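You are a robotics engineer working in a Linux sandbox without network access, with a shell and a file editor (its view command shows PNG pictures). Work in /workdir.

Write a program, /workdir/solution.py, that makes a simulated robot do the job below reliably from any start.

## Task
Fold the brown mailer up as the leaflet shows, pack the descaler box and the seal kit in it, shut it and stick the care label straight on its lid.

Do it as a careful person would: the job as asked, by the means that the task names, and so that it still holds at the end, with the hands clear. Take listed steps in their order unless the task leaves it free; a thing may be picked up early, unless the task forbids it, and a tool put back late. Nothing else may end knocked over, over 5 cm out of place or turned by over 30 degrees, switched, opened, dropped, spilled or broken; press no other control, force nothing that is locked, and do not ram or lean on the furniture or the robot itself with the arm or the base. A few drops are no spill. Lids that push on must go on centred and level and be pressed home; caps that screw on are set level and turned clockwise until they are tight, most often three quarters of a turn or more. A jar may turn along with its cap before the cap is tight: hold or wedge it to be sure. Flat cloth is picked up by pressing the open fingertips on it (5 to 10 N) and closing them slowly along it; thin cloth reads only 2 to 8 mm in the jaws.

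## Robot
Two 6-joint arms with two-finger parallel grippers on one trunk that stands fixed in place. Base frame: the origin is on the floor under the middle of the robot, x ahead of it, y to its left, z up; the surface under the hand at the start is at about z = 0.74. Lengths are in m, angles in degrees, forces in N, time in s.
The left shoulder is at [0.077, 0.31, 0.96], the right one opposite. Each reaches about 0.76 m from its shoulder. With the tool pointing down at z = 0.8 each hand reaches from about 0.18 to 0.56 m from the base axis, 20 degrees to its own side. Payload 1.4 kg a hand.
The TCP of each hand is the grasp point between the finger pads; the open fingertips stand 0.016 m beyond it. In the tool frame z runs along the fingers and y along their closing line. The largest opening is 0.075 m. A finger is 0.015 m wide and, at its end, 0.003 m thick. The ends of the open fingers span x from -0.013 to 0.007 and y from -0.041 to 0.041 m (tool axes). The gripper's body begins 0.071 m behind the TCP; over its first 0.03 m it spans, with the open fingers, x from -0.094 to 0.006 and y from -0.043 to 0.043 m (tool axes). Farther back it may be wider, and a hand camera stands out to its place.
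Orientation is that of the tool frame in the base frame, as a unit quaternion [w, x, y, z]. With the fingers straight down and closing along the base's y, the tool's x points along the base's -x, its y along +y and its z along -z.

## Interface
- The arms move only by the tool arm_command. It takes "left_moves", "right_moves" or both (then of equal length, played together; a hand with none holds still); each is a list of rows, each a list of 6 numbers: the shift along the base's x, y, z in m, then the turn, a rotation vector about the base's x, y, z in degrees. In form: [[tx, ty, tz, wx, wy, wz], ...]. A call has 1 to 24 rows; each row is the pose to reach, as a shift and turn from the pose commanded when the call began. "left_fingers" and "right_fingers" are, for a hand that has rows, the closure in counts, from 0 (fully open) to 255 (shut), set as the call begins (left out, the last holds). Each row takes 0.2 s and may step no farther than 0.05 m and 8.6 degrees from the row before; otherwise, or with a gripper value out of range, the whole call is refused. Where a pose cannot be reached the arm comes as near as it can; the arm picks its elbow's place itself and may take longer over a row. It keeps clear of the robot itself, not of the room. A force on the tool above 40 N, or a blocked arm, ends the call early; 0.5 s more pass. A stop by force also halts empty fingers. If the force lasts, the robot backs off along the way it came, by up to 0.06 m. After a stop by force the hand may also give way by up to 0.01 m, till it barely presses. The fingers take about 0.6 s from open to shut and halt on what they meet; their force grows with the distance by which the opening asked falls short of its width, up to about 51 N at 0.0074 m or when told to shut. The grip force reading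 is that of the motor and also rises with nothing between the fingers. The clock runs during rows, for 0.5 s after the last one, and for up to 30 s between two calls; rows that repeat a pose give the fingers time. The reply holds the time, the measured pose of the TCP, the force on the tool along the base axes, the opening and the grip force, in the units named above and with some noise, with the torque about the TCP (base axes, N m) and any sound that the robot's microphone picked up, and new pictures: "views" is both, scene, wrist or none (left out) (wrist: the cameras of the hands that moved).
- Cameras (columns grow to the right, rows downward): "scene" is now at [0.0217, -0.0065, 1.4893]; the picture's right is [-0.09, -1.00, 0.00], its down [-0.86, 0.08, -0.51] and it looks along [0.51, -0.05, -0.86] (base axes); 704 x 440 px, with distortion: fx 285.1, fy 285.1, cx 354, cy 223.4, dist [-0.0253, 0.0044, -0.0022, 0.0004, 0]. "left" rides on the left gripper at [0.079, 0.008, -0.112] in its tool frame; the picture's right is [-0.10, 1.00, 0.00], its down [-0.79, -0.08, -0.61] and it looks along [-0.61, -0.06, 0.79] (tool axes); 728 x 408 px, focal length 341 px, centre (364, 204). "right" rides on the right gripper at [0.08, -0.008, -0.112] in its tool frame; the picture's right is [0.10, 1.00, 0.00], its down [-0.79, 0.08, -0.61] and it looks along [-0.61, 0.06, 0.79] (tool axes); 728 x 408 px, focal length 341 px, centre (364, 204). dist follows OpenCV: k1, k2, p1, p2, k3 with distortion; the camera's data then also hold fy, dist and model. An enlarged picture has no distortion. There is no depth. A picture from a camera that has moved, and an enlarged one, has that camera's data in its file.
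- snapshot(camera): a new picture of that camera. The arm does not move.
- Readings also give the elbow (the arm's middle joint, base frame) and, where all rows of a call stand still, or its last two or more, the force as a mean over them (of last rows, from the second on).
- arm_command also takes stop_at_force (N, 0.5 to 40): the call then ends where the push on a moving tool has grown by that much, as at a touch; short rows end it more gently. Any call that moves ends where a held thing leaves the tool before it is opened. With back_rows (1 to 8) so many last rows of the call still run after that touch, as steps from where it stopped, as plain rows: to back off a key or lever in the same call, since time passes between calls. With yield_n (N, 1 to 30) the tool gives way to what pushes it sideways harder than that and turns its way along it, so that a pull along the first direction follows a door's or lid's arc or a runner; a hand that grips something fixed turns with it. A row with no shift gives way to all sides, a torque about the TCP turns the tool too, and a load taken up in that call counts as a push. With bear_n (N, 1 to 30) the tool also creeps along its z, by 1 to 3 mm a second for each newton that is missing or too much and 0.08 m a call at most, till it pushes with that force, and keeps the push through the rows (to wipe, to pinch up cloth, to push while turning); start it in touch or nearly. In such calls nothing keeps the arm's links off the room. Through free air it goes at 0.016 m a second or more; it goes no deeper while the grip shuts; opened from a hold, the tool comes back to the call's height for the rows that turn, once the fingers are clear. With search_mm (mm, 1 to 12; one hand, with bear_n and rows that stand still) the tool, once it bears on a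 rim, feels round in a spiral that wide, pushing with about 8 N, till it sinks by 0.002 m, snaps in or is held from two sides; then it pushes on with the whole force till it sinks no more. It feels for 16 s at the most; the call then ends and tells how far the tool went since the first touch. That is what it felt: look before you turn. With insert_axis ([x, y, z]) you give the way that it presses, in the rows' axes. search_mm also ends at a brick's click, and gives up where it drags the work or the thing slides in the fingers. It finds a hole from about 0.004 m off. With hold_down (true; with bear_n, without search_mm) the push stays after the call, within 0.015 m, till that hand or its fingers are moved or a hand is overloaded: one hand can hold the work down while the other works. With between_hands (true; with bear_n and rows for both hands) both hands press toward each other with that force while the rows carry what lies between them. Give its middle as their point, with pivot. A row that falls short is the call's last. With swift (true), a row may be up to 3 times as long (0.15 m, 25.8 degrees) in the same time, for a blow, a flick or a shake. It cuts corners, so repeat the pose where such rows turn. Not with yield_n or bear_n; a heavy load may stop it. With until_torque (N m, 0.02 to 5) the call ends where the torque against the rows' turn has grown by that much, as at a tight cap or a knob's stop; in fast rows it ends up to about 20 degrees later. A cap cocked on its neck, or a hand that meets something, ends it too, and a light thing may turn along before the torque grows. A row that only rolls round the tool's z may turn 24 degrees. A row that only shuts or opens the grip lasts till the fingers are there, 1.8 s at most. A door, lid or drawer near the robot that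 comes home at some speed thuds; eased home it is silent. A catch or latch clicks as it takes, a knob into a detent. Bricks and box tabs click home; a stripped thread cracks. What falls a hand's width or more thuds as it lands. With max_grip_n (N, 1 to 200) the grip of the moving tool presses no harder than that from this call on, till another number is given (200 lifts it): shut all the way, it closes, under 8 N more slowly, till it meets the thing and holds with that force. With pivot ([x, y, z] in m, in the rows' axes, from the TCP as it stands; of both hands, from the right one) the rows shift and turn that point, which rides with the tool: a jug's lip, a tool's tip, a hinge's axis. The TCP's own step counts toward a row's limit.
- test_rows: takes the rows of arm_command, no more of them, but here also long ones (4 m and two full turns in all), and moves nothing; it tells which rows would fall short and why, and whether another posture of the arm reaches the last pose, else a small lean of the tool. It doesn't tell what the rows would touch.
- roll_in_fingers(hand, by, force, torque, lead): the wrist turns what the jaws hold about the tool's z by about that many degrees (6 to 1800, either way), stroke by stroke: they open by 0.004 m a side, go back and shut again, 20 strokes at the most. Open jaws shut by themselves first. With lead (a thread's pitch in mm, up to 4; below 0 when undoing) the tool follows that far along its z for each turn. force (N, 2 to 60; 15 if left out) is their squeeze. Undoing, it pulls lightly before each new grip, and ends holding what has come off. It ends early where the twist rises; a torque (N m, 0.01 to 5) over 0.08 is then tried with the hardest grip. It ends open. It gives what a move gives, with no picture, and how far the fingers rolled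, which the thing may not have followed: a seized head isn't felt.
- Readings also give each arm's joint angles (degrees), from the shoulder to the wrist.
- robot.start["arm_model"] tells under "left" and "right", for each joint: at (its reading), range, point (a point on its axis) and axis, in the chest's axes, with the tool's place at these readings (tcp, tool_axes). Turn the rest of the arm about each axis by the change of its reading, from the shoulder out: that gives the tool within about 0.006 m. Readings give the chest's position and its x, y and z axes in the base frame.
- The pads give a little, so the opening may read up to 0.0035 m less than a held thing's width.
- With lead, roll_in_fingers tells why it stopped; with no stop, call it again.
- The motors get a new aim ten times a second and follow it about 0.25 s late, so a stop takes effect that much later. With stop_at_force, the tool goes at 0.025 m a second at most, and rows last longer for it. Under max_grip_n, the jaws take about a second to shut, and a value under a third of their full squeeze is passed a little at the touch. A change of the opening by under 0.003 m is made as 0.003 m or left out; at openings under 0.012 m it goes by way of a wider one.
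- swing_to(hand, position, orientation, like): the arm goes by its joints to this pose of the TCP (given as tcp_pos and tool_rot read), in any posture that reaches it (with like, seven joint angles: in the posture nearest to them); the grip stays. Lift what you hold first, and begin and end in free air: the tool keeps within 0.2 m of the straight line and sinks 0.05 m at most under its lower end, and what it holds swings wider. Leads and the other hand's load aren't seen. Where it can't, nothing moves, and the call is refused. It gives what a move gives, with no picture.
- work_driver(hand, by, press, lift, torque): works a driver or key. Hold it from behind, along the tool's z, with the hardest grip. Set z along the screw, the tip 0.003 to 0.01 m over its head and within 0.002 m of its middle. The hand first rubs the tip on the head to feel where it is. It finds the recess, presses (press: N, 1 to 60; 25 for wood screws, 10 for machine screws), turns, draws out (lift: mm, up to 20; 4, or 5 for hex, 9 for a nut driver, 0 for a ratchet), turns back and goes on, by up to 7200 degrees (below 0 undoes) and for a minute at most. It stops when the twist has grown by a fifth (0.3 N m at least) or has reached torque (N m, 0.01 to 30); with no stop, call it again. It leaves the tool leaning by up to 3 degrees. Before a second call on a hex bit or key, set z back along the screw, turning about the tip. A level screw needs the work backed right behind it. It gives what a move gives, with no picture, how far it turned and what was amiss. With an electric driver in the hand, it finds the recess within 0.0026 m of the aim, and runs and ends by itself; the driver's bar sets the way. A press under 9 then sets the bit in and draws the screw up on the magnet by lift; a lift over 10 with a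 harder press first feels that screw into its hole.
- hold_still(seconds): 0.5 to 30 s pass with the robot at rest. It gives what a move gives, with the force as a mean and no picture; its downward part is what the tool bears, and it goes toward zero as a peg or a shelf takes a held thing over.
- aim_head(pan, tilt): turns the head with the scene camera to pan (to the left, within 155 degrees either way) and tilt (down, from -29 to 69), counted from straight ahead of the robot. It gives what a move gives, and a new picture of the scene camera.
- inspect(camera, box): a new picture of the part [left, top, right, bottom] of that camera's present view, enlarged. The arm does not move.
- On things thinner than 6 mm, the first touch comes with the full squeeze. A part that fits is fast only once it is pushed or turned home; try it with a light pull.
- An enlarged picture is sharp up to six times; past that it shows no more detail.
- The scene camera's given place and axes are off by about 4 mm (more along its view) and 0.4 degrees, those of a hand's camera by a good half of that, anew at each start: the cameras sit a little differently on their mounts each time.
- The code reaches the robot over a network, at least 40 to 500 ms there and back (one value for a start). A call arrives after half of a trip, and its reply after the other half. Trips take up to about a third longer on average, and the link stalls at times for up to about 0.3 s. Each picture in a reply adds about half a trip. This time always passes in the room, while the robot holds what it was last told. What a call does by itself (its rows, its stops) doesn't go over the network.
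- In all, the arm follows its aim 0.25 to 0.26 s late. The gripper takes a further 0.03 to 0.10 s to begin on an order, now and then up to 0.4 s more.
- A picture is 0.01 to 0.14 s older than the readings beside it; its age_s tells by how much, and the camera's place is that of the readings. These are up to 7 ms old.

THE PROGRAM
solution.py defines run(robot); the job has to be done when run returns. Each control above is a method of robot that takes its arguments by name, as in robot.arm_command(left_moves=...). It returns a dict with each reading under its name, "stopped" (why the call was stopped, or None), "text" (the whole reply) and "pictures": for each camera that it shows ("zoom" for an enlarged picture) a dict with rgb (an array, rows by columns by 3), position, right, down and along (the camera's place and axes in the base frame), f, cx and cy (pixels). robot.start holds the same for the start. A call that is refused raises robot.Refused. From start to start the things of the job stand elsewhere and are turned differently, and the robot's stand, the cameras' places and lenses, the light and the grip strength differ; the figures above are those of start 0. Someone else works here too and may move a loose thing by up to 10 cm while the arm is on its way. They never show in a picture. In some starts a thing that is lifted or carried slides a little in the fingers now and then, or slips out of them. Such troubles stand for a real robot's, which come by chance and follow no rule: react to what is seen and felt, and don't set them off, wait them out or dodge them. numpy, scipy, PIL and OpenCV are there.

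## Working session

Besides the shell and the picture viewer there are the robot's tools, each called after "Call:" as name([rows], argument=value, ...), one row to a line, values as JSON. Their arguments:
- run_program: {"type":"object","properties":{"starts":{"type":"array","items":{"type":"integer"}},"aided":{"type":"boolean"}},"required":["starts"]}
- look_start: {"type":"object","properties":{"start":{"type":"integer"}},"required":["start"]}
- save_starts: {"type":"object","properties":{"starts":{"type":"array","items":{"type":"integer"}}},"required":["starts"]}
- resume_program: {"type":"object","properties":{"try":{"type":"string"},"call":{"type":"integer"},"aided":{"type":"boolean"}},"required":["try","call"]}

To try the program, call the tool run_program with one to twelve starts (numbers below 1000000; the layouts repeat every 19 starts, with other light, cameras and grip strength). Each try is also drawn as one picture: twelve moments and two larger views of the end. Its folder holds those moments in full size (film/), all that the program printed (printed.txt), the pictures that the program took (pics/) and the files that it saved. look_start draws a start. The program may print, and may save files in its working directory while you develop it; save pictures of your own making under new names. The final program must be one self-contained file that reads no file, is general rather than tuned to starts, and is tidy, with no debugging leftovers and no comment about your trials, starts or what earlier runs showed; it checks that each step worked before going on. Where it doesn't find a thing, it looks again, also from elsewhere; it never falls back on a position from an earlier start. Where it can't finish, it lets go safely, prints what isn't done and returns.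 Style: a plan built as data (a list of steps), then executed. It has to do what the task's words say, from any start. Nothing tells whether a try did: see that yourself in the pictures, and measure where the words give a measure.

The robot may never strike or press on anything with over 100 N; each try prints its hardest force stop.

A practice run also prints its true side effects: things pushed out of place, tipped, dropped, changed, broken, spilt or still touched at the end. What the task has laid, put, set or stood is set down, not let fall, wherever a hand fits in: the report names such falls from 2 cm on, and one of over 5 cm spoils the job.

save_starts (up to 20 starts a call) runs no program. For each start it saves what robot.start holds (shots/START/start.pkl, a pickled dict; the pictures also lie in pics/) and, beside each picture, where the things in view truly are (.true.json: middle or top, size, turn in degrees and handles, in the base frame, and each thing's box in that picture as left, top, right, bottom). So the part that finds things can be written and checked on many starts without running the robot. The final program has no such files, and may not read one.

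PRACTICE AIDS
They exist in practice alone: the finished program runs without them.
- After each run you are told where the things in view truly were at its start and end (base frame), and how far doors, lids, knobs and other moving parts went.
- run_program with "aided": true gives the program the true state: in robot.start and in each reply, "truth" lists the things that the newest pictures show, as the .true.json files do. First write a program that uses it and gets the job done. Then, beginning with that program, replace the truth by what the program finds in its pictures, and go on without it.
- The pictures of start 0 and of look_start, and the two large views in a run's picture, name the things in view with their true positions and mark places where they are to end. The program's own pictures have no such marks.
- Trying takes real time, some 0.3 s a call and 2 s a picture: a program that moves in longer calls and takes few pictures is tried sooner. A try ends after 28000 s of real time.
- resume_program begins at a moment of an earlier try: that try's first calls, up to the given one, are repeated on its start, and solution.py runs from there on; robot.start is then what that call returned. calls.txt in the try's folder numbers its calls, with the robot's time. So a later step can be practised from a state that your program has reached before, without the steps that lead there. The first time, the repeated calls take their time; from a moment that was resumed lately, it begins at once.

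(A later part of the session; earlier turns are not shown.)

```bash
cd /workdir; cat src/g_job.py
```

```text
# ---------------------------------------------------------------- the job

PARKED = Way((470, 270, 190), aim())
TABLE_AREA = grid([190, 780], [-560, 560], [0])
ANYWHERE = vec(450, 0, BOARD.height), 650
HEAD_AIMS = (0, 60), (-15, 55), (15, 55), (0, 68)
PINKNESS = {"descaler box": -1, "seal kit": 1}
# Postures from which a hand camera looks at the blank: yaw, tilt, lean and the camera's height.
VIEWS = ((0, 15, -10, 240), (60, 35, 5, 220), (20, 0, -25, 200), (100, 10, -25, 210), (-30, 30, 0, 210),
         (130, 25, 10, 220), (80, -15, 0, 210), (30, -10, 15, 220), (0, 40, -20, 190), (90, 35, -15, 200),
         (-40, 15, -20, 200), (45, 20, -30, 200))


Holder = namedtuple("Holder", "side hold frame")
Grasp = namedtuple("Grasp", "frame bottom lean")


class Job:
    def __init__(self, robot):
        self.rig = Rig(robot)
        self.head = self.scene = self.table = self.room = self.goods = self.frame = self.holder = self.stages = self.placed = None
        self.scene_error, self.angles, self.locked, self.shoved = np.zeros(6), {}, set(), False

    def attempt(self, step):
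        """Does a step; after trouble the hands back off, the mailer is sought again and the step is done once more."""
        try:
            step.action(self, *step.arguments)
        except Trouble as trouble:
            print(f"Trying again to {step.task}, as {trouble}.")
            self.back_off()
            if self.angles:
                self.look()
                self.slide(self.stages)
                self.take_places()
            else:
                self.survey()
            step.action(self, *step.arguments)

    def back_off(self):
        """The working hands let go and draw back along their fingers, then a holding hand rises, and both are parked."""
        for side in HAND:
            tcp, tool, _ = self.rig.state(side, AHEAD)
            here, back = (Way(*for_hand(Way(tcp + tool @ (FINGERTIP - distance * Z), tool), side)[:2]) for distance in (0, 60))
            if here.at[2] < 190 and not (self.holder and self.holder.side == side):
                with suppress(Trouble):
                    self.rig.play([move(side, [here], min(self.rig.opening(side) + 22, OPEN), wait=2, grip=200)], AHEAD)
                    self.rig.play([move(side, [back], step=10)], AHEAD)
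        self.holder = None
        self.park()

    # Looking

    def zoom(self, points):
        pixels, size = self.scene.project(points), self.scene.rgb.shape[1::-1]
        box = np.clip([pixels.min(0) - 6, pixels.max(0) + 6], 0, size).astype(int).ravel().tolist()
        return View.of(self.rig.call("inspect", camera="scene", box=box)["pictures"]["zoom"]).moved(self.scene_error)

    def close_up(self, frame, *angle_sets):
        corners = np.vstack([face for angles in angle_sets for face in mailer_faces(frame, angles)])
        return self.zoom(np.vstack([corners + shift for shift in grid([-15, 15], [-15, 15], [0])]))

    def park(self, *sides):
        for side in sides or HAND:
            if self.rig.state(side, AHEAD)[0][2] < 125:
                with suppress(OutOfReach):
                    self.rig.play([move(side, [110])], AHEAD)
            self.rig.travel(side, PARKED, AHEAD)

    def in_the_way(self):
        """Balls that stand for what may hide the card: the arms, and the label once the lid is shut."""
        balls = [ball for side in HAND for ball in self.rig.arms[side].balls(self.rig.read_joints(side))]
        return balls + [(self.frame.out(LABEL_ON_LID + u * X), 34) for u in (-24, 0, 24) if self.angles.get("lid", 0) > 80]

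    def look(self, aims=()):
        """Measures where the mailer lies and how the creases stand that were meant to move; seeks it if it has been moved."""
        expected = {**self.angles, **{name: aims[name].usual for name in aims}}
        for _ in range(4):
            before, view = self.frame, self.close_up(self.frame, self.angles, expected)
            setting = self.table, self.room.on_table, self.in_the_way(), before
            self.frame, angles, fill = find_mailer(view, *setting, expected, list(aims), self.locked)
            if fill < .2:
                self.frame = find_moved_mailer(self.zoom(TABLE_AREA), *setting, self.angles)
            elif self.frame.gap_to(before) < 15:
                self.angles = angles
                return
        raise Trouble("the mailer is not to be seen")

    def aim_head(self, pan, tilt):
        if self.head != (pan, tilt):
            self.head = pan, tilt
            self.scene = View.of(self.rig.call("aim_head", pan=pan, tilt=tilt)["pictures"]["scene"])
            self.table = table_hue(self.scene)

    def survey(self):
        """Finds the blank and everything that stands about it."""
        self.park()
        for head in HEAD_AIMS:
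            self.aim_head(*head)
            wide = self.zoom(TABLE_AREA)
            blank = find_blank(wide, self.table)
            if blank.share > .45:
                break
        else:
            raise Trouble("the blank is not to be seen")
        self.frame = blank.frame
        self.map_room(wide)
        self.look()

    def map_room(self, view):
        found = [find_goods(view, self.table, pinkness, *ANYWHERE) for pinkness in PINKNESS.values()]
        self.goods, label = [each.frame for each in found if each.share > .35], find_label(view, self.table)
        self.room = Room(view, self.table, mailer_faces(self.frame, self.angles), self.goods, label.frame if label.share > .6 else None)

    def seek(self, what, find, least_share):
        """Looks over the table for a thing, and again with the head turned where it is not found."""
        home = self.head
        for head in (home, *HEAD_AIMS):
            self.aim_head(*head)
            found = find(self.zoom(TABLE_AREA))
            if found.share > least_share:
                self.aim_head(*home)
                return found.frame
            self.park()
        raise Trouble(f"the {what} is not to be seen")

    def hand_view(self, side):
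        return self.rig.arms[side].true_view(self.rig.hand_view(side), self.rig.read_joints(side))

    def true_up_scene_camera(self):
        """The blank's known shape tells how the scene camera is tilted."""
        view = self.close_up(self.frame, {})
        fit = fit_rim(lit_warmth(view), .06, lambda values: (view.moved(values[3:]), mailer_faces(Frame(*values[:3]), {})),
                      np.r_[self.frame.pose, np.zeros(6)], vec(50, 50, 10, 3, 3, 4, .3, .3, .3), (4, 3))
        self.scene_error = fit.values[3:]
        self.survey()

    def calibrate(self, count):
        """Each hand looks at the blank from several sides and touches it, which shows where the hand truly is."""
        for side in HAND:
            arm = self.rig.arms[side]
            for _ in range(3):
                before, learnt = self.frame, (arm.errors, arm.sightings, arm.touches)
                seen = self.sight_blank(side, count)
                if seen >= count / 2:
                    self.touch_blank(side)
                self.park(side)
                self.look()
                if self.frame.gap_to(before) < 2 and seen >= count / 2:
                    break
                arm.errors, arm.sightings, arm.touches = learnt
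                self.survey()
            else:
                raise Trouble(f"the {HAND[side]} hand camera does not show the blank")

    def sight_blank(self, side, count):
        arm, seen = self.rig.arms[side], 0
        middle = AHEAD.into(self.frame.out(BLANK_MIDDLE)) * (side, 1, 1)
        for *posture, height in VIEWS:
            tool = aim(*posture)
            sight_line = tool @ (-.35, 0, .94)
            tip = middle + sight_line * height / sight_line[2] - tool @ (80, 0, -128)
            ways = [Way(tip + shift, tool) for shift in ((0, 0, 0), (30, -25, 0), (60, -50, 0), (0, 30, 0))]
            ways = [way for way in ways if self.room.hand_margins(arm, poses_of([move(side, [way])], side), AHEAD).min() > 8]
            if ways and seen < count:
                self.rig.travel(side, ways[0], AHEAD)
                seen += arm.sight(self.rig.hand_view(side), self.rig.read_joints(side), mailer_faces(self.frame, {}))
        return seen

    def touch_blank(self, side):
        pin = self.room.best_pin(self.rig.arms, side, self.frame, 7)
        self.rig.go_and_play(pin[:2], AHEAD)
        self.rig.arms[side].touch(self.rig.read_joints(side))
        self.rig.play(pin[2:], AHEAD)

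    # Making room

    def shove_board(self, stages):
        """The board with the goods is pushed a little aside where it lies on the blank or crowds the work."""
        arms, goods = self.rig.arms, self.goods
        edge = len(goods) == 2 and not self.shoved and self.room.edge_to_shove(arms, board_under(goods), self.frame, stages)
        for height in (2, 0) if edge else ():
            pin = self.room.best_pin(arms, RIGHT, self.frame, 15)
            self.rig.go_and_play(pin[:2], AHEAD)
            self.shoved = True
            self.rig.go_and_play(self.room.best_shove(arms, edge, height)[1], edge)
            self.rig.play(pin[2:], AHEAD)
            self.survey()
            if all(before.gap_to(after) > SHOVE / 2 for before, after in zip(goods, self.goods)):
                return

    def slide(self, stages):
        """Slides the mailer to where the hands have room for the next of these stages."""
        self.stages = stages
        for _ in range(3):
            goal, least = self.room.work_place(self.rig.arms, stages, self.frame)

            def good_enough():
                return self.room.work_strain(self.rig.arms, stages, self.frame) < max(1.15 * least + .25, .8) or self.frame.gap_to(goal) < 5

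            if good_enough() or self.rolled_walls() == 1:
                break
            self.release()
            for _ in range(10):
                before = self.frame
                self.slide_toward(goal, stages[0].rim)
                if good_enough() or self.frame.gap_to(before) < 2:
                    break
            if self.angles:
                self.take_places()
            else:
                self.survey()
        self.placed = self.frame

    def slide_toward(self, goal, rim):
        if self.rolled_walls():
            self.rig.go_and_play(carrying(self.frame, goal, -30), self.frame)
            self.frame = goal
        else:
            path = self.room.slide_path(rim, self.frame, goal)
            path = path[:max(2, sum(self.frame.gap_to(frame) < 70 for frame in path))]
            self.rig.go_and_play(self.room.best_stroke(self.rig.arms, path, not self.angles), AHEAD)
            self.frame = path[-1]
        self.look()

    def take_places(self):
        for side in HAND:
            self.rig.travel(side, resting(), self.frame)

    # Folding

    def hold(self, side, hold):
        """Has one hand hold the mailer down, and sets it anew wherever the mailer has shifted."""
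        for outward in (0, 1.5, -1):
            if self.frame.gap_to(self.placed) > 20:
                self.slide(self.stages)
            if (self.holder and self.holder[:2] == (side, hold) and self.frame.gap_to(self.holder.frame) < 4
                    and self.rig.height_over_aim(side) > -hold.give):
                return
            self.release()
            self.rig.play(hold_down(side, hold._replace(at=hold.at + outward * X)), self.frame)
            self.holder = Holder(side, hold, self.frame)
            self.look()

    def lift_holder(self):
        self.rig.play(let_go(*self.holder[:2]), self.holder.frame)
        self.holder = None

    def release(self):
        if self.holder:
            self.lift_holder()
            self.look()

    def fold(self, side, script, hold, aims):
        """One hand works on the card while the other holds it, till its creases stand within their aims."""
        if script is pry_front and self.room.front_overhang(self.frame) > 0:
            script = lift_overhanging_front
        for _ in range(3):
            self.hold(-side, hold)
            self.rig.play(script(side), self.frame)
            self.look(aims)
            amiss = [name for name, aim in aims.items() if not aim.least <= self.angles[name] <= aim.most]
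            if not amiss:
                return
        raise Trouble(f"the {amiss[0]} does not stay where it was folded")

    def roll(self, side):
        """Rolls a side wall over the ears until its tab is heard to click home."""
        self.hold(-side, IN_TRAY)
        clicks = self.rig.clicks
        self.rig.play(roll_side_wall(side), self.frame)
        if self.rig.opening(side) < 4.2:
            self.rig.play(leave_side_wall(side), self.frame)
            raise Trouble("the jaws have not caught the double wall")
        for grip in (10, 15, 15, 22):
            self.rig.play(drag_side_wall(side, grip), self.frame)
            if self.rig.clicks > clicks:
                break
            self.release()
        self.rig.play(leave_side_wall(side), self.frame)
        if self.rig.clicks == clicks:
            raise Trouble("its tab does not click into the floor")
        self.locked.update(["front wall", "back wall"], (part(name, side) for name in SIDE_WALL))
        self.angles = {**self.angles, **dict.fromkeys(self.locked, 90)}
        self.look()

    def rolled_walls(self):
        return sum(part("outer wall", side) in self.locked for side in HAND)

    def shut(self, side):
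        """Shuts the lid, and feels by the pressing finger that nothing holds it up."""
        self.hold(-side, ON_WALL_TOP)
        self.rig.play(shut_lid(side), self.frame)
        self.lift_holder()
        for push in (5, 16):
            self.rig.play(press_lid(side, push), self.frame)
            if shut := self.rig.height_over_aim(side) < 4.5:
                break
        self.rig.play(leave_lid(side), self.frame)
        self.look({"lid": Aim(85, 90, 100), "tuck flap": Aim(72, 90, 200)})
        if not shut or self.angles["lid"] < 83 or self.angles["tuck flap"] < 72:
            raise Trouble("the lid does not stay shut")

    # Packing

    def lies_in_tray(self, name):
        """Where one of the goods lies in the tray, in the mailer's frame, if it does."""
        view = self.close_up(self.frame, self.angles)
        front_wall = dict(zip(PANELS, mailer_faces(self.frame, self.angles)))["front wall"]
        found = find_goods(view, self.table, PINKNESS[name], self.frame.origin + 2 * HALF_CARD * Z, 70,
                           hidden=cv2.dilate(cover(view, [front_wall]), np.ones((7, 7))))
        return self.frame.into(found.frame.origin) if found.share > .25 else None

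    def pack(self, name, u):
        self.release()
        for _ in range(5):
            if self.frame.gap_to(self.placed) > 20:
                self.slide(self.stages)
            grasp = self.pick_up(name)
            if not grasp:
                continue
            if grasp.lean > -20:
                # Only a leaning hand fits in before the lid, so the goods go first to where the hand can lean.
                self.rig.go_and_play(set_goods_down(LEFT, 0, grasp.lean), self.room.free_spot(self.rig.arms, self.frame, grasp.lean))
                continue
            try:
                self.rig.play(bring_goods(LEFT, u), self.frame)
                self.rig.play(put_goods(LEFT, u), self.frame)
            except Trouble:
                self.park(LEFT)
                self.rig.go_and_play(set_goods_down(LEFT, grasp.bottom, grasp.lean), grasp.frame)
                raise
            self.look()
            if self.lies_in_tray(name) is not None:
                return
        raise Trouble(f"the {name} could not be put into the tray")

    def pick_up(self, name):
        """Returns where and how the left hand took one of the goods, if it has got hold of it."""
        def awkwardness(frame, lean):
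            return self.room.hand_strain(self.rig.arms, take_goods(LEFT, BOARD.height, lean), frame, True) + lean / 20

        self.park(LEFT)
        goods = self.seek(name, lambda view: find_goods(view, self.table, PINKNESS[name], *ANYWHERE), .35)
        frame, lean = min(((goods.shifted(0, 0, way), lean) for way in (90, -90) for lean in (-33, -27, -21, -8, 0, 8)),
                          key=lambda choice: awkwardness(*choice))
        self.rig.go_and_play([move(LEFT, [over_goods(100, lean), over_goods(45, lean)], 66)], frame)
        found = find_goods(self.hand_view(LEFT), self.table, PINKNESS[name], frame.origin + BOARD.height * Z, 40, 6)
        if found.share < .4 or np.linalg.norm(found.frame.origin - frame.origin) > 25:
            return None
        frame = Frame(*found.frame.origin[:2], frame.yaw + wrap(found.frame.yaw + 90 - frame.yaw, 180))
        bottom = BOARD.height * (found.bottom > 2)
        self.rig.play(take_goods(LEFT, bottom, lean), frame)
        return self.rig.opening(LEFT) > 40 and Grasp(frame, bottom, lean)

    def square_goods(self):
        """Goods that lie close to a side wall would stop the lid's wing."""
        for name in PINKNESS:
            for _ in range(3):
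                place = self.lies_in_tray(name)
                if place is None:
                    raise Trouble(f"the {name} is not in the tray")
                if abs(place[0]) < 35:
                    break
                self.rig.play(nudge_goods(LEFT if place[0] > 0 else RIGHT), self.frame)
                self.look()

    # Labelling

    def stick_label(self):
        self.release()
        for _ in range(4):
            self.park()
            label = self.seek("care label", lambda view: find_label(view, self.table), .65)
            grip, place = self.room.label_grip_and_place(self.rig.arms, label, self.frame)
            if self.frame.gap_to(place) > 8:
                self.rig.go_and_play(carrying(self.frame, place), self.frame)
                self.frame = place
                self.park()
                self.look()
            if self.peel_label(grip, label):
                self.rig.go_and_play(grip.lay(LABEL_ON_LID), self.frame)
                self.park(RIGHT)
                return
        raise Trouble("the label could not be taken off its feeder")

    def peel_label(self, grip, label):
        self.rig.go_and_play(grip.approach(FEEDER.height * Z), label)
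        found = refind_label(self.hand_view(RIGHT), label, FEEDER.height, 5)
        if found.share < .45 or found.frame.gap_to(label) > 20:
            self.rig.play([move(RIGHT, [140])], label)
            return False
        self.rig.play(grip.peel(found.bottom * Z), found.frame)
        left = refind_label(self.hand_view(RIGHT), found.frame, found.bottom, 1)
        return left.share < .5 or left.frame.gap_to(found.frame) > 10

    def press_label(self):
        def label_on_lid():
            self.look()
            found = refind_label(self.close_up(self.frame, self.angles), self.frame.shifted(*LABEL_ON_LID[:2]), LABEL_ON_LID[2], .1)
            at, askew = self.frame.into(found.frame.origin) + LABEL_ON_LID[2] * Z, wrap(found.frame.yaw - self.frame.yaw)
            if found.share < .4 or abs(askew) > 6 or (np.abs(at[:2]) > (35, 22)).any():
                raise Trouble("the label does not lie straight on the lid")
            return at

        self.rig.play(press_label(LEFT, label_on_lid()), self.frame)
        label_on_lid()


SIDE_WALL = ("front ear", "back ear", "outer wall", "wall top", "inner wall")
Step = namedtuple("Step", "task action arguments moves", defaults=((), []))
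Aim = namedtuple("Aim", "least usual most")


def folding(task, side, script, hold, aims):
    """A fold by one hand; aims give the least, the usual and the greatest angle for the creases that move."""
    aims = {name if name in PANELS else part(name, side): Aim(*aim) for name, aim in aims.items()}
    return Step(task, Job.fold, (side, script, hold, aims), script(side) + hold_down(-side, hold))


def rolling(task, side):
    return Step(task, Job.roll, (side,), roll_side_wall(side) + hold_down(-side, IN_TRAY))


def packing(task, name, u):
    return Step(task, Job.pack, (name, u), put_goods(LEFT, u))


def stage(rim, steps):
    """What these steps take up on the table, and every pose that they take the hands through."""
    return Stage(rim, {side: poses_of([each for step in steps for each in step.moves], side) for side in HAND})


ANY = (-90, 0, 200)
RAISING = [
    folding("pry up the left side flap", LEFT, pry_side, ON_FLOOR, {"inner wall": (8, 14, 40)}),
    folding("pry up the right side flap", RIGHT, pry_side, ON_FLOOR, {"inner wall": (8, 14, 40)}),
    folding("pry up the front wall", RIGHT, pry_front, ON_FLOOR, {"front wall": (8, 16, 40)}),
    folding("pry up the right lid wing", RIGHT, pry_wing, ON_FLOOR, {"lid wing": (8, 14, 40)}),
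    folding("raise the lid", RIGHT, raise_lid, BEFORE_LID, {"back wall": (10, 34, 60)}),
    folding("fold up the back wall", RIGHT, crease_back_wall, ON_OUTER_WALL,
            {"back wall": (65, 90, 110), "lid": ANY, "lid wing": (-90, 27, 90), "left back ear": (-90, -15, 90), "right back ear": (-90, -15, 90)}),
    folding("straighten the right lid wing", RIGHT, straighten_wing, ON_OUTER_WALL, {"lid wing": (-25, -8, 8), "back wall": (50, 90, 110), "lid": ANY}),
]
WALLING = [
    folding("fold up the front wall", RIGHT, crease_front_wall, ON_OUTER_WALL, {"front wall": (70, 90, 110), "left front ear": (-90, -20, 90), "right front ear": (-90, -20, 90)}),
    folding("fold in the right back ear", RIGHT, fold_back_ear, ON_OUTER_WALL, {"back ear": (70, 95, 130), "back wall": (50, 78, 110)}),
    folding("fold in the right front ear", RIGHT, fold_front_ear, ON_OUTER_WALL, {"front ear": (70, 95, 130), "front wall": (50, 84, 110)}),
    folding("fold in the left back ear", LEFT, fold_back_ear, ON_OUTER_WALL, {"back ear": (70, 95, 130), "back wall": (50, 78, 110)}),
    folding("fold in the left front ear", LEFT, fold_front_ear, ON_OUTER_WALL, {"front ear": (70, 95, 130), "front wall": (50, 84, 110)}),
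    folding("set the back wall upright", LEFT, right_back_wall, ON_OUTER_WALL, {"back wall": (50, 87, 110), "lid": ANY}),
    rolling("roll the left side wall", LEFT),
    rolling("roll the right side wall", RIGHT),
]
CLOSING = [
    packing("pack the descaler box", "descaler box", -28),
    packing("pack the seal kit", "seal kit", 28),
    Step("square the goods in the tray", Job.square_goods),
    folding("turn the left lid wing forward", LEFT, start_wing, ON_WALL_TOP, {"lid wing": (22, 54, 125), "lid": ANY}),
    folding("fold in the left lid wing", LEFT, fold_wing, ON_WALL_TOP, {"lid wing": (80, 97, 125), "lid": ANY}),
    folding("turn the right lid wing forward", RIGHT, start_wing, ON_WALL_TOP, {"lid wing": (22, 54, 125), "lid": ANY}),
    folding("fold in the right lid wing", RIGHT, fold_wing, ON_WALL_TOP, {"lid wing": (80, 97, 125), "lid": ANY}),
    folding("crease the tuck flap", RIGHT, crease_tuck_flap, ON_WALL_TOP, {"tuck flap": (20, 44, 90), "lid": ANY}),
    Step("shut the lid", Job.shut, (RIGHT,), shut_lid(RIGHT) + press_lid(RIGHT, 0) + leave_lid(RIGHT) + hold_down(LEFT, ON_WALL_TOP)),
]
STAGES = [stage(BLANK_RIM, RAISING), stage(LID_UP_RIM, WALLING), stage(TRAY_RIM, CLOSING)]
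PLAN = [
    Step("find the blank", Job.survey),
    Step("true up the scene camera", Job.true_up_scene_camera),
    Step("measure the arms roughly", Job.calibrate, (4,)),
    Step("clear the board out of the way", Job.shove_board, (STAGES[1:2],)),
    Step("slide the blank to where both hands reach it", Job.slide, (STAGES,)),
    Step("measure the arms", Job.calibrate, (8,)),
    Step("bring the hands to the blank", Job.take_places),
    *RAISING,
    Step("make room for folding the walls", Job.slide, (STAGES[1:],)),
    *WALLING,
    Step("make room for packing and shutting", Job.slide, (STAGES[2:],)),
    *CLOSING,
    Step("stick the label on the lid", Job.stick_label),
    Step("press the label on", Job.press_label),
    Step("take the hands away", Job.park),
]


def run(robot):
    job = Job(robot)
    for number, step in enumerate(PLAN):
        try:
            job.attempt(step)
        except (Trouble, ValueError, cv2.error) as trouble:
            with suppress(Trouble):
                job.back_off()
            print(f"Stopped, as {trouble}. Not done: {'; '.join(step.task for step in PLAN[number:])}.")
            return
    print("The mailer is folded, packed, shut and labelled.")
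```

```bash
cd /workdir; cat src/b_arm.py src/c_motion.py
```

```text
# ---------------------------------------------------------------- the arms

SHOULDER_OFFSET, UPPER_ARM, FOREARM, WRIST = 20, 264, vec(245, 0, 60), 74
ELBOW_STRAIGHT = -np.degrees(np.arctan2(FOREARM[0], FOREARM[2]))
TOOL_AT_ZERO = np.column_stack([-Z, Y, X])
WRIST_TO_TCP = vec(43.9, 0, 166.4)
FINGERTIP = vec(.5, 0, 16)
BLADE = vec(*[(x, way * half, -back) for x, back, half in ((6.5, 0, 1.7), (-5.5, 0, 1.7), (7, 8, 3.1), (-12.8, 8, 3.1))
              for way in (1, -1)])
PRESSED_CARD = 1
LINK_MASSES = vec(1.47, .98, .47, .4, .6)
JOINT_STIFFNESS = vec(80, 80, 80, 20, 10, 10) * 1000
JOINT_FRICTION = vec(.14, .4, .24, .33, .22, .18)
# An arm's errors: joint offsets, the shoulder's shift and turn, the camera's, and four joints' sag.
USUAL_ERRORS = np.r_[np.zeros(18), .05, .08, .35, .3]
ERROR_SPREAD = vec(.7, .7, .7, 2, 2, 2.5, 8, 8, 5, .6, .6, .6, 2, 2, 2, .22, .22, .22, .06, .08, .35, .3)
# Balls that roughly fill a hand: their middles in the tool's frame, and their radii.
HAND_BALLS = vec((-4, 0, 2, 15), (-20, 0, -30, 30), *((x, y, -82, 36) for x in (-18, -70) for y in (-22, 22)),
                 (-44, 0, -125, 42), (-44, 0, -166, 45), (20, 0, -135, 14), (48, 0, -128, 14), (80, 0, -118, 22))
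Sighting = namedtuple("Sighting", "joints mount_place mount_axes place axes weight")


class Arm:
    """Kinematics of one arm, as its motors read it and as its hand camera shows it to be."""

    def __init__(self, side, start):
        model = start["arm_model"][HAND[side]]
        chest = np.array(start["chest position"]) * 1000 - TABLE_TOP
        self.base = chest + np.array(model["point"][0]) * (1000, 1000, 0)
        ranges = np.delete(np.array(model["range"]), 2, 0) - vec(0, 0, 90, 0, 90, 0)[:, None]
        self.low, self.high = np.sort(ranges * vec(side, 1, 1, 1, side, side)[:, None]).T
        self.low[2] = max(self.low[2], ELBOW_STRAIGHT + 5)
        self.errors = USUAL_ERRORS
        self.sightings = self.touches = ()

    def chain(self, joints):
        """Points on the six joint axes with the TCP after them, the axes, and the tool's orientation."""
        yaw, shoulder, elbow, pitch, swing, roll = np.moveaxis(joints, -1, 0)
        plane = turn(Z, yaw)
        wrist = plane @ turn(Y, shoulder + elbow + pitch)
        tool = wrist @ turn(Z, -swing) @ turn(X, roll) @ TOOL_AT_ZERO
        links = [np.broadcast_to(self.base, tool.shape[:-1]), plane @ X * SHOULDER_OFFSET,
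                 plane @ turn(Y, shoulder) @ Z * UPPER_ARM, plane @ turn(Y, shoulder + elbow) @ FOREARM,
                 wrist @ X * WRIST, np.zeros(tool.shape[:-1]), tool @ WRIST_TO_TCP]
        axes = [plane @ Z, plane @ Y, plane @ Y, plane @ Y, -wrist @ Z, tool @ Z]
        return np.cumsum(links, 0), np.array(axes), tool

    def forward(self, joints):
        points, _, tool = self.chain(joints)
        return points[-1], tool

    def inverse(self, tcp, tool):
        """Joint angles for poses of the TCP; nan where they are out of reach."""
        wrist = tcp - tool @ WRIST_TO_TCP - self.base
        yaw = heading(wrist)
        rest = turn(Z, -yaw) @ tool @ TOOL_AT_ZERO.T
        swing = np.arcsin(np.clip(-rest[..., 1, 0], -1, 1))
        slope = np.arctan2(-rest[..., 2, 0], rest[..., 0, 0])
        roll = np.arctan2(-rest[..., 1, 2], rest[..., 1, 1])
        out = np.hypot(wrist[..., 0], wrist[..., 1]) - SHOULDER_OFFSET - WRIST * np.cos(slope)
        up = wrist[..., 2] + WRIST * np.sin(slope)
        forearm = np.linalg.norm(FOREARM)
        cosine = (out ** 2 + up ** 2 - UPPER_ARM ** 2 - forearm ** 2) / (2 * UPPER_ARM * forearm)
        bend = np.arccos(np.where(np.abs(cosine) < 1, cosine, np.nan))
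        shoulder = np.arctan2(out, up) - np.arctan2(forearm * np.sin(bend), UPPER_ARM + forearm * cosine)
        elbow = bend + np.radians(ELBOW_STRAIGHT)
        return np.stack([yaw, *np.degrees([shoulder, elbow, wrap(slope - shoulder - elbow, 2 * np.pi), swing, roll])], -1)

    def margin(self, joints):
        """Roughly how far the hand can go on before a joint is at its limit or the arm is stretched out."""
        to_limit = 3 * np.minimum(joints - self.low, self.high - joints).min(-1)
        to_stretch = (UPPER_ARM + np.linalg.norm(FOREARM)) / 8 * np.radians(joints[..., 2] - ELBOW_STRAIGHT) ** 2
        return np.nan_to_num(np.minimum(to_limit, to_stretch), nan=-270)

    def give(self, joints, force, point):
        """How far the soft joints give when they push with this force at this point of the tool."""
        points, axes, tool = self.chain(joints)
        lever = points[-1] + apply(tool, point) - points[:6]
        return np.degrees(np.moveaxis((np.cross(lever, force) * axes).sum(-1), 0, -1) / JOINT_STIFFNESS)

    def slack(self, joints, errors):
        """How far each joint truly stands from its reading."""
        points, axes, tool = self.chain(joints)
        middles = [*(points[1:4] + points[2:5]) / 2, points[5], points[5] + tool @ Z * 85]
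        slack = errors[:6] + 0 * joints
        for joint in (1, 2, 3, 4):
            moment = sum(np.cross(middle - points[joint], -.00981 * mass * Z)
                         for middle, mass in zip(middles[joint - 1:], LINK_MASSES[joint - 1:]))
            slack[..., joint] += errors[17 + joint] * (moment * axes[joint]).sum(-1)
        return slack

    def true_pose(self, joints, errors=None):
        errors = self.errors if errors is None else errors
        tcp, tool = self.forward(joints + self.slack(joints, errors))
        askew = from_rotvec(errors[9:12])
        return self.base + errors[6:9] + (tcp - self.base) @ askew.T, askew @ tool

    def joints_for(self, tcp, tool):
        """The joint readings at which the TCP truly is at these poses."""
        askew = from_rotvec(self.errors[9:12])
        joints = self.inverse(self.base + (tcp - self.base - self.errors[6:9]) @ askew, askew.T @ tool)
        return joints - self.slack(joints - self.errors[:6], self.errors)

    def balls(self, joints):
        """Middles and radii of balls that roughly fill the forearm and the hand."""
        tcp, tool = self.true_pose(joints)
        points, axes, _ = self.chain(joints)
        links = [*np.linspace(*points[2:4], 7), points[4], points[4] - 50 * axes[4]]
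        return [(at, 50) for at in links] + [(tcp + tool @ ball[:3], ball[3]) for ball in HAND_BALLS]

    def camera_pose(self, joints, mount_place, mount_axes, errors):
        tcp, tool = self.true_pose(joints, errors)
        return tcp + apply(tool, mount_place + errors[12:15]), tool @ from_rotvec(errors[15:18]) @ mount_axes

    def mount(self, view, joints):
        tcp, tool = self.forward(joints)
        return (view.place - tcp) @ tool, tool.T @ view.axes

    def true_view(self, view, joints):
        place, axes = self.camera_pose(joints, *self.mount(view, joints), self.errors)
        return view._replace(place=place, axes=axes)

    def sight(self, view, joints, faces):
        """Measures the camera's true pose by its picture of the flat blank, and learns from it."""
        believed = self.true_view(view, joints)
        fit = fit_rim(lit_warmth(view), .06, lambda change: (believed.moved(change), faces), np.zeros(6),
                      vec(20, 20, 20, 4, 4, 4), (40, 25, 12, 6, 4, 3) if len(self.sightings) < 3 else (15, 8, 4, 3))
        if fit.matches < 130:
            return False
        measured = believed.moved(fit.values)
        # The arm also stands a little off in ways that no model catches, about its TCP.
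        about_tcp = np.eye(6)
        about_tcp[:3, 3:] = -np.cross(np.eye(3), np.radians(self.true_pose(joints)[0] - measured.place)).T
        doubt = np.linalg.inv(fit.information) + about_tcp * vec(.5, .5, .4, .12, .12, .12) ** 2 @ about_tcp.T
        self.sightings += (Sighting(joints, *self.mount(view, joints), measured.place, measured.axes,
                                    np.linalg.inv(np.linalg.cholesky(doubt))),)
        self.learn()
        return True

    def touch(self, joints):
        """Learns from the closed fingers resting on the flat blank."""
        self.touches += (joints,)
        self.learn()

    def learn(self):
        """Fits the arm's errors to the camera poses that were measured and to the touches."""
        seen = Sighting(*map(np.array, zip(*self.sightings)))

        def misfit(errors):
            place, axes = self.camera_pose(seen.joints, seen.mount_place, seen.mount_axes, errors)
            off = np.hstack([place - seen.place, to_rotvec(axes @ seen.axes.transpose(0, 2, 1))])
            heights = vec(*((tcp + (FINGERTIP + BLADE) @ tool.T)[:, 2].min() for tcp, tool in
                            (self.true_pose(joints, errors) for joints in self.touches)))
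            return np.r_[(errors - USUAL_ERRORS) / ERROR_SPREAD, apply(seen.weight, off).ravel(), (heights - PRESSED_CARD) / .4]

        self.errors = least_squares(misfit, self.errors, loss="soft_l1", f_scale=2, max_nfev=15).x


# ---------------------------------------------------------------- motion

# A waypoint puts a point of the fingertips (touch, from their middle) at a place and pushes with a force.
# Waypoints are written for the right hand, and mirrored for the left. A plain number is a straight rise.
Way = namedtuple("Way", "at tool force touch", defaults=((0, 0, 0), (0, 0)))
Move = namedtuple("Move", "ways jaws step wait grip", defaults=(None, 25, 0, None))
Rows = namedtuple("Rows", "tcp tool force point")
POINTING_DOWN = np.diag([-1., 1, -1])
OPEN, FULL_PUSH = 75, 8


def aim(yaw=0, tilt=0, lean=0):
    """The tool pointing down, its camera yawed from the front to its own side, its top tilted outward
    and leant toward the lid."""
    return turn(Y, tilt) @ turn(X, -lean) @ turn(Z, 90 + yaw) @ POINTING_DOWN


def move(side, ways, jaws=None, **options):
    return Move({side: ways}, jaws, **options)


def for_hand(way, side):
    """A waypoint's place, tool, force and point of the tool, for one of the hands."""
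    mirror = vec(side, 1, 1)
    return (mirror * way.at, mirror[:, None] * way.tool * (1, side, 1), mirror * way.force,
            FINGERTIP + (way.touch[0], side * way.touch[1], 0))


def interpolate(state, ways, side, step, swivel=6):
    """Rows that lead from a state (TCP, tool, force) through the waypoints."""
    tcp, tool, force = state
    rows = []
    for way in ways:
        if isinstance(way, Way):
            at, to_tool, to_force, point = for_hand(way, side)
        else:
            point = FINGERTIP
            at, to_tool, to_force = (tcp + tool @ point) * (1, 1, 0) + way * Z, tool, np.zeros(3)
        start, swing = tcp + tool @ point, to_rotvec(to_tool @ tool.T)
        spans = (np.linalg.norm(at - start) / step, np.linalg.norm(swing) / swivel, np.linalg.norm(to_force - force) / 2.5)
        count = max(1, int(np.ceil(max(spans) - 1e-6)))
        share = np.arange(1, count + 1)[:, None] / count
        tools = from_rotvec(share * swing) @ tool
        rows.append((start + share * (at - start) - tools @ point, tools, force + share * (to_force - force),
                     np.tile(point, (count, 1))))
        tcp, tool, force = (values[-1] for values in rows[-1][:3])
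    return Rows(*map(np.concatenate, zip(*rows)))


def in_steps(start, poses):
    """The poses, with others put between wherever a step is longer than the robot takes."""
    steps = []
    for tcp, tool in poses:
        shift, swing = tcp - start[0], to_rotvec(tool @ start[1].T)
        count = int(max(np.linalg.norm(shift) / 49, np.linalg.norm(swing) / 8.5)) + 1
        steps += [(start[0] + shift * k / count, from_rotvec(swing * k / count) @ start[1]) for k in range(1, count + 1)]
        start = tcp, tool
    return steps


class Rig:
    """Drives both arms to true poses, allowing for their errors, friction and softness."""

    def __init__(self, robot):
        self.robot, self.reply = robot, robot.start
        self.arms = {side: Arm(side, robot.start) for side in HAND}
        self.commanded = {side: self.reading(side) for side in HAND}
        self.joints = {side: self.read_joints(side) for side in HAND}
        self.drift = {side: np.zeros(6) for side in HAND}
        self.force = {side: np.zeros(3) for side in HAND}
        self.misses = {side: [np.zeros(6)] * 3 for side in HAND}
        self.clicks = 0

    def call(self, name, **arguments):
        try:
            reply = getattr(self.robot, name)(**arguments)
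        except self.robot.Refused as refusal:
            raise Trouble(f"{name} was refused: {refusal}")
        if "left_tcp_pos" in reply:
            self.reply = reply
        self.clicks += len(re.findall(r"heard:.*click", reply.get("text", "")))
        return reply

    def reading(self, side):
        w, x, y, z = self.reply[f"{HAND[side]}_tool_rot"]
        return np.array(self.reply[f"{HAND[side]}_tcp_pos"]) * 1000 - TABLE_TOP, Rotation.from_quat([x, y, z, w]).as_matrix()

    def read_joints(self, side):
        return self.arms[side].inverse(*self.reading(side))

    def opening(self, side):
        return self.reply[f"{HAND[side]}_grip_width"] * 1000

    def state(self, side, frame):
        """Where the hand was last sent, in a frame."""
        tcp, tool = self.arms[side].true_pose(self.joints[side])
        return frame.into(tcp), frame.axes.T @ tool, self.force[side] @ frame.axes

    def hand_view(self, side):
        picture = self.call("snapshot", camera=HAND[side])["pictures"][HAND[side]]
        return View.of(picture)

    def height_over_aim(self, side):
        """How far the hand has stayed above where it was last sent."""
        arm = self.arms[side]
        return (arm.true_pose(self.read_joints(side))[0] - arm.true_pose(self.joints[side])[0])[2]

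    def joints_at(self, side, rows, frame):
        joints = self.arms[side].joints_for(frame.out(rows.tcp), frame.axes @ rows.tool)
        if self.arms[side].margin(joints).min() < 0:
            raise OutOfReach(f"the {HAND[side]} hand cannot reach that far")
        return joints

    def play(self, moves, frame):
        states = {side: self.state(side, frame) for side in HAND}

        def track(side, each):
            rows = interpolate(states[side], each.ways[side], side, each.step)
            states[side] = rows.tcp[-1], rows.tool[-1], rows.force[-1]
            return self.joints_at(side, rows, frame), rows.force @ frame.axes.T, rows.point

        for each, tracks in [(each, {side: track(side, each) for side in each.ways}) for each in moves]:
            options = {} if each.grip is None else {"max_grip_n": each.grip}
            if each.jaws is not None:
                options.update({f"{HAND[side]}_fingers": round(255 * (1 - each.jaws / OPEN)) for side in tracks})
            self.send({side: self.commands(side, *track) for side, track in tracks.items()}, each.wait, options)
            for side in tracks:
                self.note_miss(side)

    def go_and_play(self, moves, frame):
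        for side, ways in moves[0].ways.items():
            self.travel(side, ways[0], frame)
        self.play(moves, frame)

    def commands(self, side, joints, forces, points):
        """Poses to command so that the soft joints come to these angles and push with these forces."""
        arm, leads = self.arms[side], []
        for row in joints:
            self.drift[side] = np.clip(self.drift[side] + (row - self.joints[side]) / .15, -1, 1)
            self.joints[side] = row
            leads.append(self.drift[side] * JOINT_FRICTION)
        aims = joints + leads - self.usual_miss(side)
        pushes = arm.give(joints, forces, points)

        def poses(share):
            return list(zip(*arm.forward(np.clip(aims + share * pushes, arm.low + .3, arm.high - .3))))

        # A hard push aims far beyond the hand, and has to be eased where it would aim into the robot's trunk.
        hardest, share = np.linalg.norm(forces, axis=1).argmax(), 1
        push = np.linalg.norm(forces[hardest])
        while push > FULL_PUSH and share * push > 2 and self.falls_short(side, poses(1.05 * share)[hardest]):
            share -= 2 / push
        self.force[side] = share * forces[-1]
        return poses(share)

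    def rows(self, side, poses):
        tcp0, tool0 = self.commanded[side]
        return {f"{HAND[side]}_moves": [[*map(float, (tcp - tcp0) / 1000), *map(float, to_rotvec(tool @ tool0.T))] for tcp, tool in poses]}

    def falls_short(self, side, pose):
        return "would fall short" in self.call("test_rows", **self.rows(side, [pose]))["text"]

    def usual_miss(self, side):
        return np.mean(self.misses[side][-40:], 0)

    def note_miss(self, side):
        """Learns by how much the joints come to rest beside their aim in free air."""
        tcp, tool, force = self.state(side, AHEAD)
        miss = self.read_joints(side) - self.joints[side]
        if (tcp + tool @ FINGERTIP)[2] > 70 and not force.any() and np.abs(miss).max() < 2.5:
            self.misses[side].append(self.usual_miss(side) + np.clip(miss, -.7, .7))

    def send(self, tracks, wait=0, options=None, patience=3):
        tracks = {side: in_steps(self.commanded[side], poses) for side, poses in tracks.items()}
        count = max(map(len, tracks.values())) + wait
        tracks = {side: poses + poses[-1:] * (count - len(poses)) for side, poses in tracks.items()}
        done = 0
        while done < count:
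            arguments, before = dict(options or {}), dict(self.commanded)
            for side, poses in tracks.items():
                arguments.update(self.rows(side, poses[done:done + 24]))
            reply = self.call("arm_command", **arguments)
            self.commanded.update({side: poses[done:done + 24][-1] for side, poses in tracks.items()})
            stopped = reply["stopped"] or ""
            at_rest = [side for side in HAND if all(np.linalg.norm(tcp - before[side][0]) < 15 for tcp, _ in tracks.get(side, []))]
            if patience and ("held thing" in stopped or any(f"{HAND[side]} hand" in stopped for side in at_rest)):
                # Card that leaves the jaws or jolts a hand at rest stops both where they stand, so both are sent on afresh.
                done += int(re.search(r"row (\d+)", stopped)[1])
                self.commanded = {side: self.reading(side) for side in HAND}
                self.send({side: [tracks[side][done - 1] if side in tracks else before[side]] for side in HAND}, 2, options, patience - 1)
            elif stopped or re.search(r"short|out of reach|would meet", reply["text"]):
                self.start_from_readings(stopped)
                raise Trouble(stopped or "a hand fell short of its path")
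            else:
                done += 24

    def start_from_readings(self, stopped):
        """After a movement has gone wrong, each hand is sent to where it stands."""
        for side, hand in HAND.items():
            stands, self.joints[side] = self.reading(side), self.read_joints(side)
            self.drift[side], self.force[side] = np.zeros(6), np.zeros(3)
            if not stopped:
                self.call("swing_to", hand=hand, position=self.reply[f"{hand}_tcp_pos"], orientation=self.reply[f"{hand}_tool_rot"],
                          like=self.reply[f"{hand}_joint angles"])
            self.commanded[side] = stands

    def travel(self, side, way, frame):
        """Goes by the joints to a far pose, no lower than the lower end."""
        arm = self.arms[side]
        rows = interpolate(self.state(side, frame), [way], side, 1000, 360)
        start, end = self.joints[side], self.joints_at(side, rows, frame)[-1]
        joints = np.linspace(start, end, int(np.abs(end - start).max() / 4) + 3)
        tcp, tool = arm.forward(joints)
        for lift in (1, .75, .5, .25, 0):
            raised = arm.inverse(tcp + lift * np.outer(np.maximum(tcp[[0, -1], 2].min() - tcp[:, 2], 0), Z), tool)
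            if arm.margin(raised).min() >= 0:
                joints = raised
                break
        self.send({side: self.commands(side, joints[1:], np.zeros((len(joints) - 1, 3)), FINGERTIP)})
        self.note_miss(side)
```

View /workdir/runs/099_start1007/film.png

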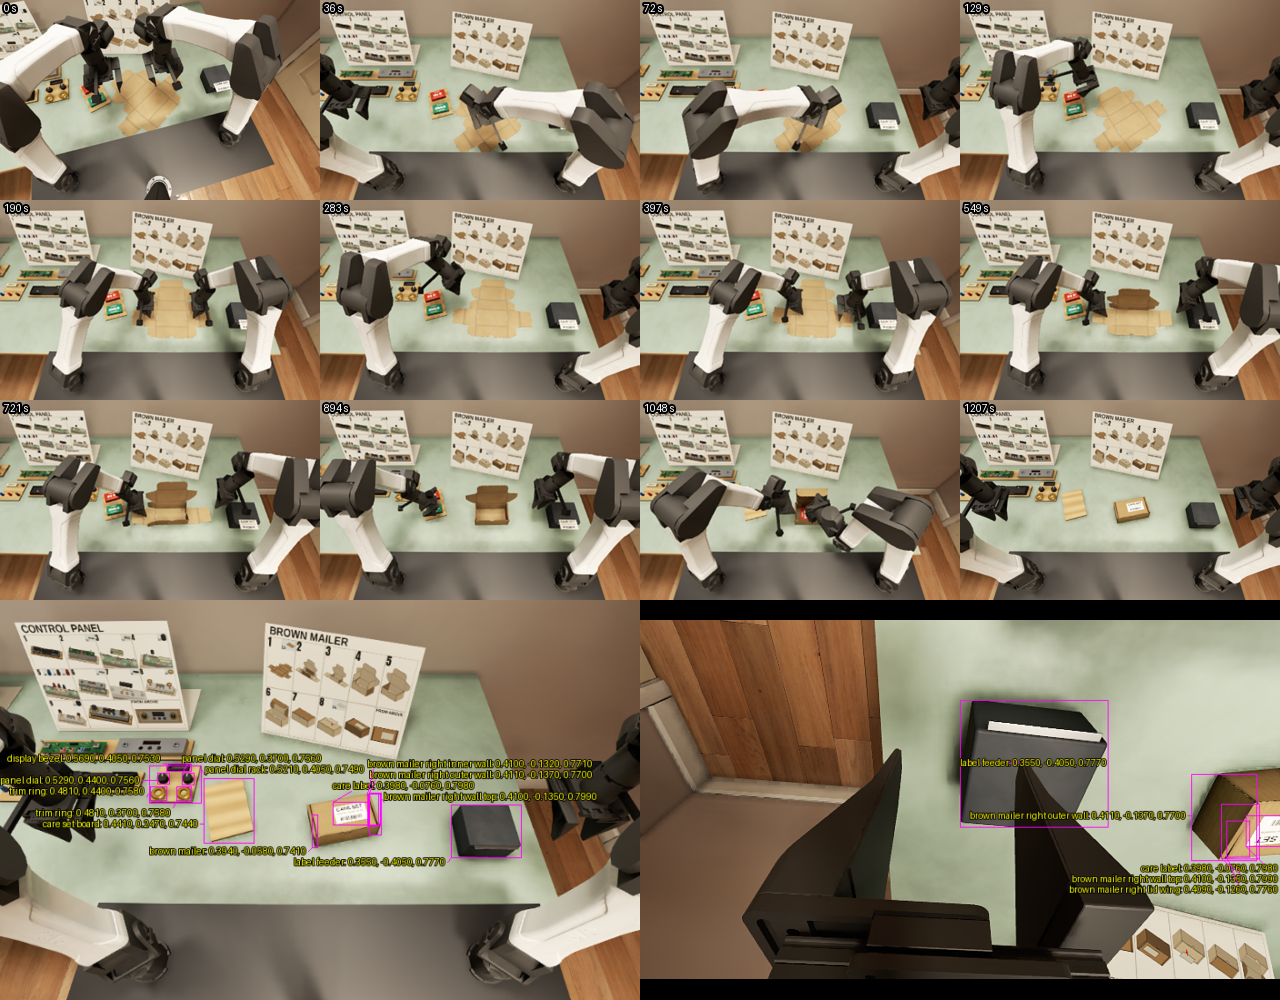

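```bash
cd /workdir; tail -45 runs/099_start1007/calls.txt | cut -c1-200 | tr '\n' ';'; echo; sed -n '/^def press_label/,$p' src/e_moves.py; grep -n "class LabelGrip" -A62 src/e_moves.py; grep -l "broke the call" runs/*/printed.txt
```

```text
462 1112.1 s arm_command;463 1114.3 s arm_command;464 1115.2 s arm_command;465 1118.2 s arm_command;466 1119.0 s arm_command;467 1123.8 s arm_command;468 1123.9 s inspect;469 1128.3 s arm_command;470 1129.7 s arm_command;471 1129.8 s snapshot;472 1130.7 s arm_command;473 1132.4 s arm_command;474 1134.8 s arm_command;475 1136.2 s arm_command;476 1139.6 s arm_command;477 1139.6 s snapshot;478 1145.0 s arm_command;479 1148.9 s arm_command;480 1149.8 s arm_command;481 1151.5 s arm_command;482 1153.7 s arm_command;483 1155.5 s arm_command;484 1155.6 s test_rows;485 1157.4 s arm_command;486 1158.6 s arm_command;487 1161.0 s arm_command;488 1163.6 s arm_command;489 1166.5 s arm_command;490 1172.0 s arm_command;491 1174.7 s arm_command;492 1174.8 s inspect;493 1175.5 s inspect;494 1182.3 s arm_command;495 1184.3 s arm_command;496 1186.3 s arm_command;497 1187.0 s swing_to;498 1187.8 s swing_to;499 1189.4 s arm_command;500 1196.3 s arm_command;501 1198.3 s arm_command;502 1200.3 s arm_command;503 1201.1 s swing_to;504 1201.8 s swing_to;505 1203.4 s arm_command;506 1207.2 s arm_command;
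def press_label(side, at):
    """Dabs the label all over, from its middle outward."""
    spots = sorted(grid([-32, -11, 11, 32], [-17, 0, 17], [0]), key=lambda spot: abs(spot[0]))
    dabs = [Way((at + spot) * (side, 1, 1) + z * Z, aim(0, 15, -15), -push * Z)
            for spot in spots for z, push in ((6, 0), (.5, 4), (.5, 4), (6, 0))]
    return [move(side, [Way((100, 0, 120), aim(0, 15, -15)), dabs[0]._replace(at=dabs[0].at + 25 * Z)], 0),
            move(side, dabs, step=12), move(side, [110, resting()])]


SHOVE = 38


def shove_board(tilt, height):
    """Both fingers of the open left hand push the board along -u, in a frame on its edge."""
    stages = [(-10, 90)], [(-10, 10)], [(-8, height), (SHOVE, height), (SHOVE - 6, 6)], [(SHOVE - 10, 110)]
    return [move(LEFT, [Way((u, 0, z), aim(90, tilt), touch=(6, 0)) for u, z in stage], OPEN, step=step)
            for stage, step in zip(stages, (25, 25, 4, 25))]


def pin_down(side, at, lean, force):
    return [move(side, [Way(at + z * Z, aim(0, 10, lean), -push * Z) for z, push in stage], 0)
            for stage in ([(90, 0)], [(9, 0), (2.5, 0), (2.5, force)], [(3, 0), (110, 0)])]


412:class LabelGrip(namedtuple("LabelGrip", "swing slope")):
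413-    """The right hand comes at the label's front edge sloping down, and swung to the left."""
414-
415-    def way(self, at, v, z):
416-        return Way(at + vec(0, v, z), turn(X, -self.slope) @ turn(Z, self.swing) @ aim(-90, 0, -90))
417-
418-    def approach(self, at):
419-        return [move(RIGHT, [self.way(at, -15, 65), self.way(at, -35, 25)], 22)]
420-
421-    def peel(self, at):
422-        return [move(RIGHT, [self.way(at, -35, 7)]),
423-                move(RIGHT, [self.way(at, -8, -1)], step=6),
424-                move(RIGHT, [self.way(at, -8, 0)], 0, wait=8, grip=7),
425-                move(RIGHT, [self.way(at, -8, 3)], 0, wait=3, grip=200),
426-                move(RIGHT, [self.way(at, -10, 11), self.way(at, -12, 21), self.way(at, -15, 65)], step=5)]
427-
428-    def lay(self, at):
429-        """The left hand pins the label to the lid while the gluey right finger is drawn out from under it."""
430-        def pin(u, z, push=0):
431-            return Way((u - at[0], at[1] + 9, at[2] + z), aim(90, 35, 10), -push * Z)
432-
433-        return [Move({RIGHT: [self.way(at, -15, 70)], LEFT: [pin(120, 70)]}, 0),
434-                move(RIGHT, [self.way(at, -4, 18)], step=10),
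435-                move(RIGHT, [self.way(at, -9, 2)], step=3, wait=2),
436-                move(LEFT, [pin(22, 30), pin(22, 8)]),
437-                move(LEFT, [pin(22, 1), pin(22, 1, 10)], step=4),
438-                move(RIGHT, [self.way(at, -7, 8)], 12, wait=2),
439-                move(RIGHT, [self.way(at, -33, 8)], step=3),
440-                move(RIGHT, [self.way(at, -36, 40), self.way(at, -15, 70)], step=8),
441-                move(LEFT, [pin(22, 2), pin(22, 30), pin(150, 70)])]
442-
443-
444-def press_label(side, at):
445-    """Dabs the label all over, from its middle outward."""
446-    spots = sorted(grid([-32, -11, 11, 32], [-17, 0, 17], [0]), key=lambda spot: abs(spot[0]))
447-    dabs = [Way((at + spot) * (side, 1, 1) + z * Z, aim(0, 15, -15), -push * Z)
448-            for spot in spots for z, push in ((6, 0), (.5, 4), (.5, 4), (6, 0))]
449-    return [move(side, [Way((100, 0, 120), aim(0, 15, -15)), dabs[0]._replace(at=dabs[0].at + 25 * Z)], 0),
450-            move(side, dabs, step=12), move(side, [110, resting()])]
451-
452-
453-SHOVE = 38
454-
455-
456-def shove_board(tilt, height):
457-    """Both fingers of the open left hand push the board along -u, in a frame on its edge."""
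458-    stages = [(-10, 90)], [(-10, 10)], [(-8, height), (SHOVE, height), (SHOVE - 6, 6)], [(SHOVE - 10, 110)]
459-    return [move(LEFT, [Way((u, 0, z), aim(90, tilt), touch=(6, 0)) for u, z in stage], OPEN, step=step)
460-            for stage, step in zip(stages, (25, 25, 4, 25))]
461-
462-
463-def pin_down(side, at, lean, force):
464-    return [move(side, [Way(at + z * Z, aim(0, 10, lean), -push * Z) for z, push in stage], 0)
465-            for stage in ([(90, 0)], [(9, 0), (2.5, 0), (2.5, force)], [(3, 0), (110, 0)])]
466-
467-
runs/099_start1007/printed.txt
```

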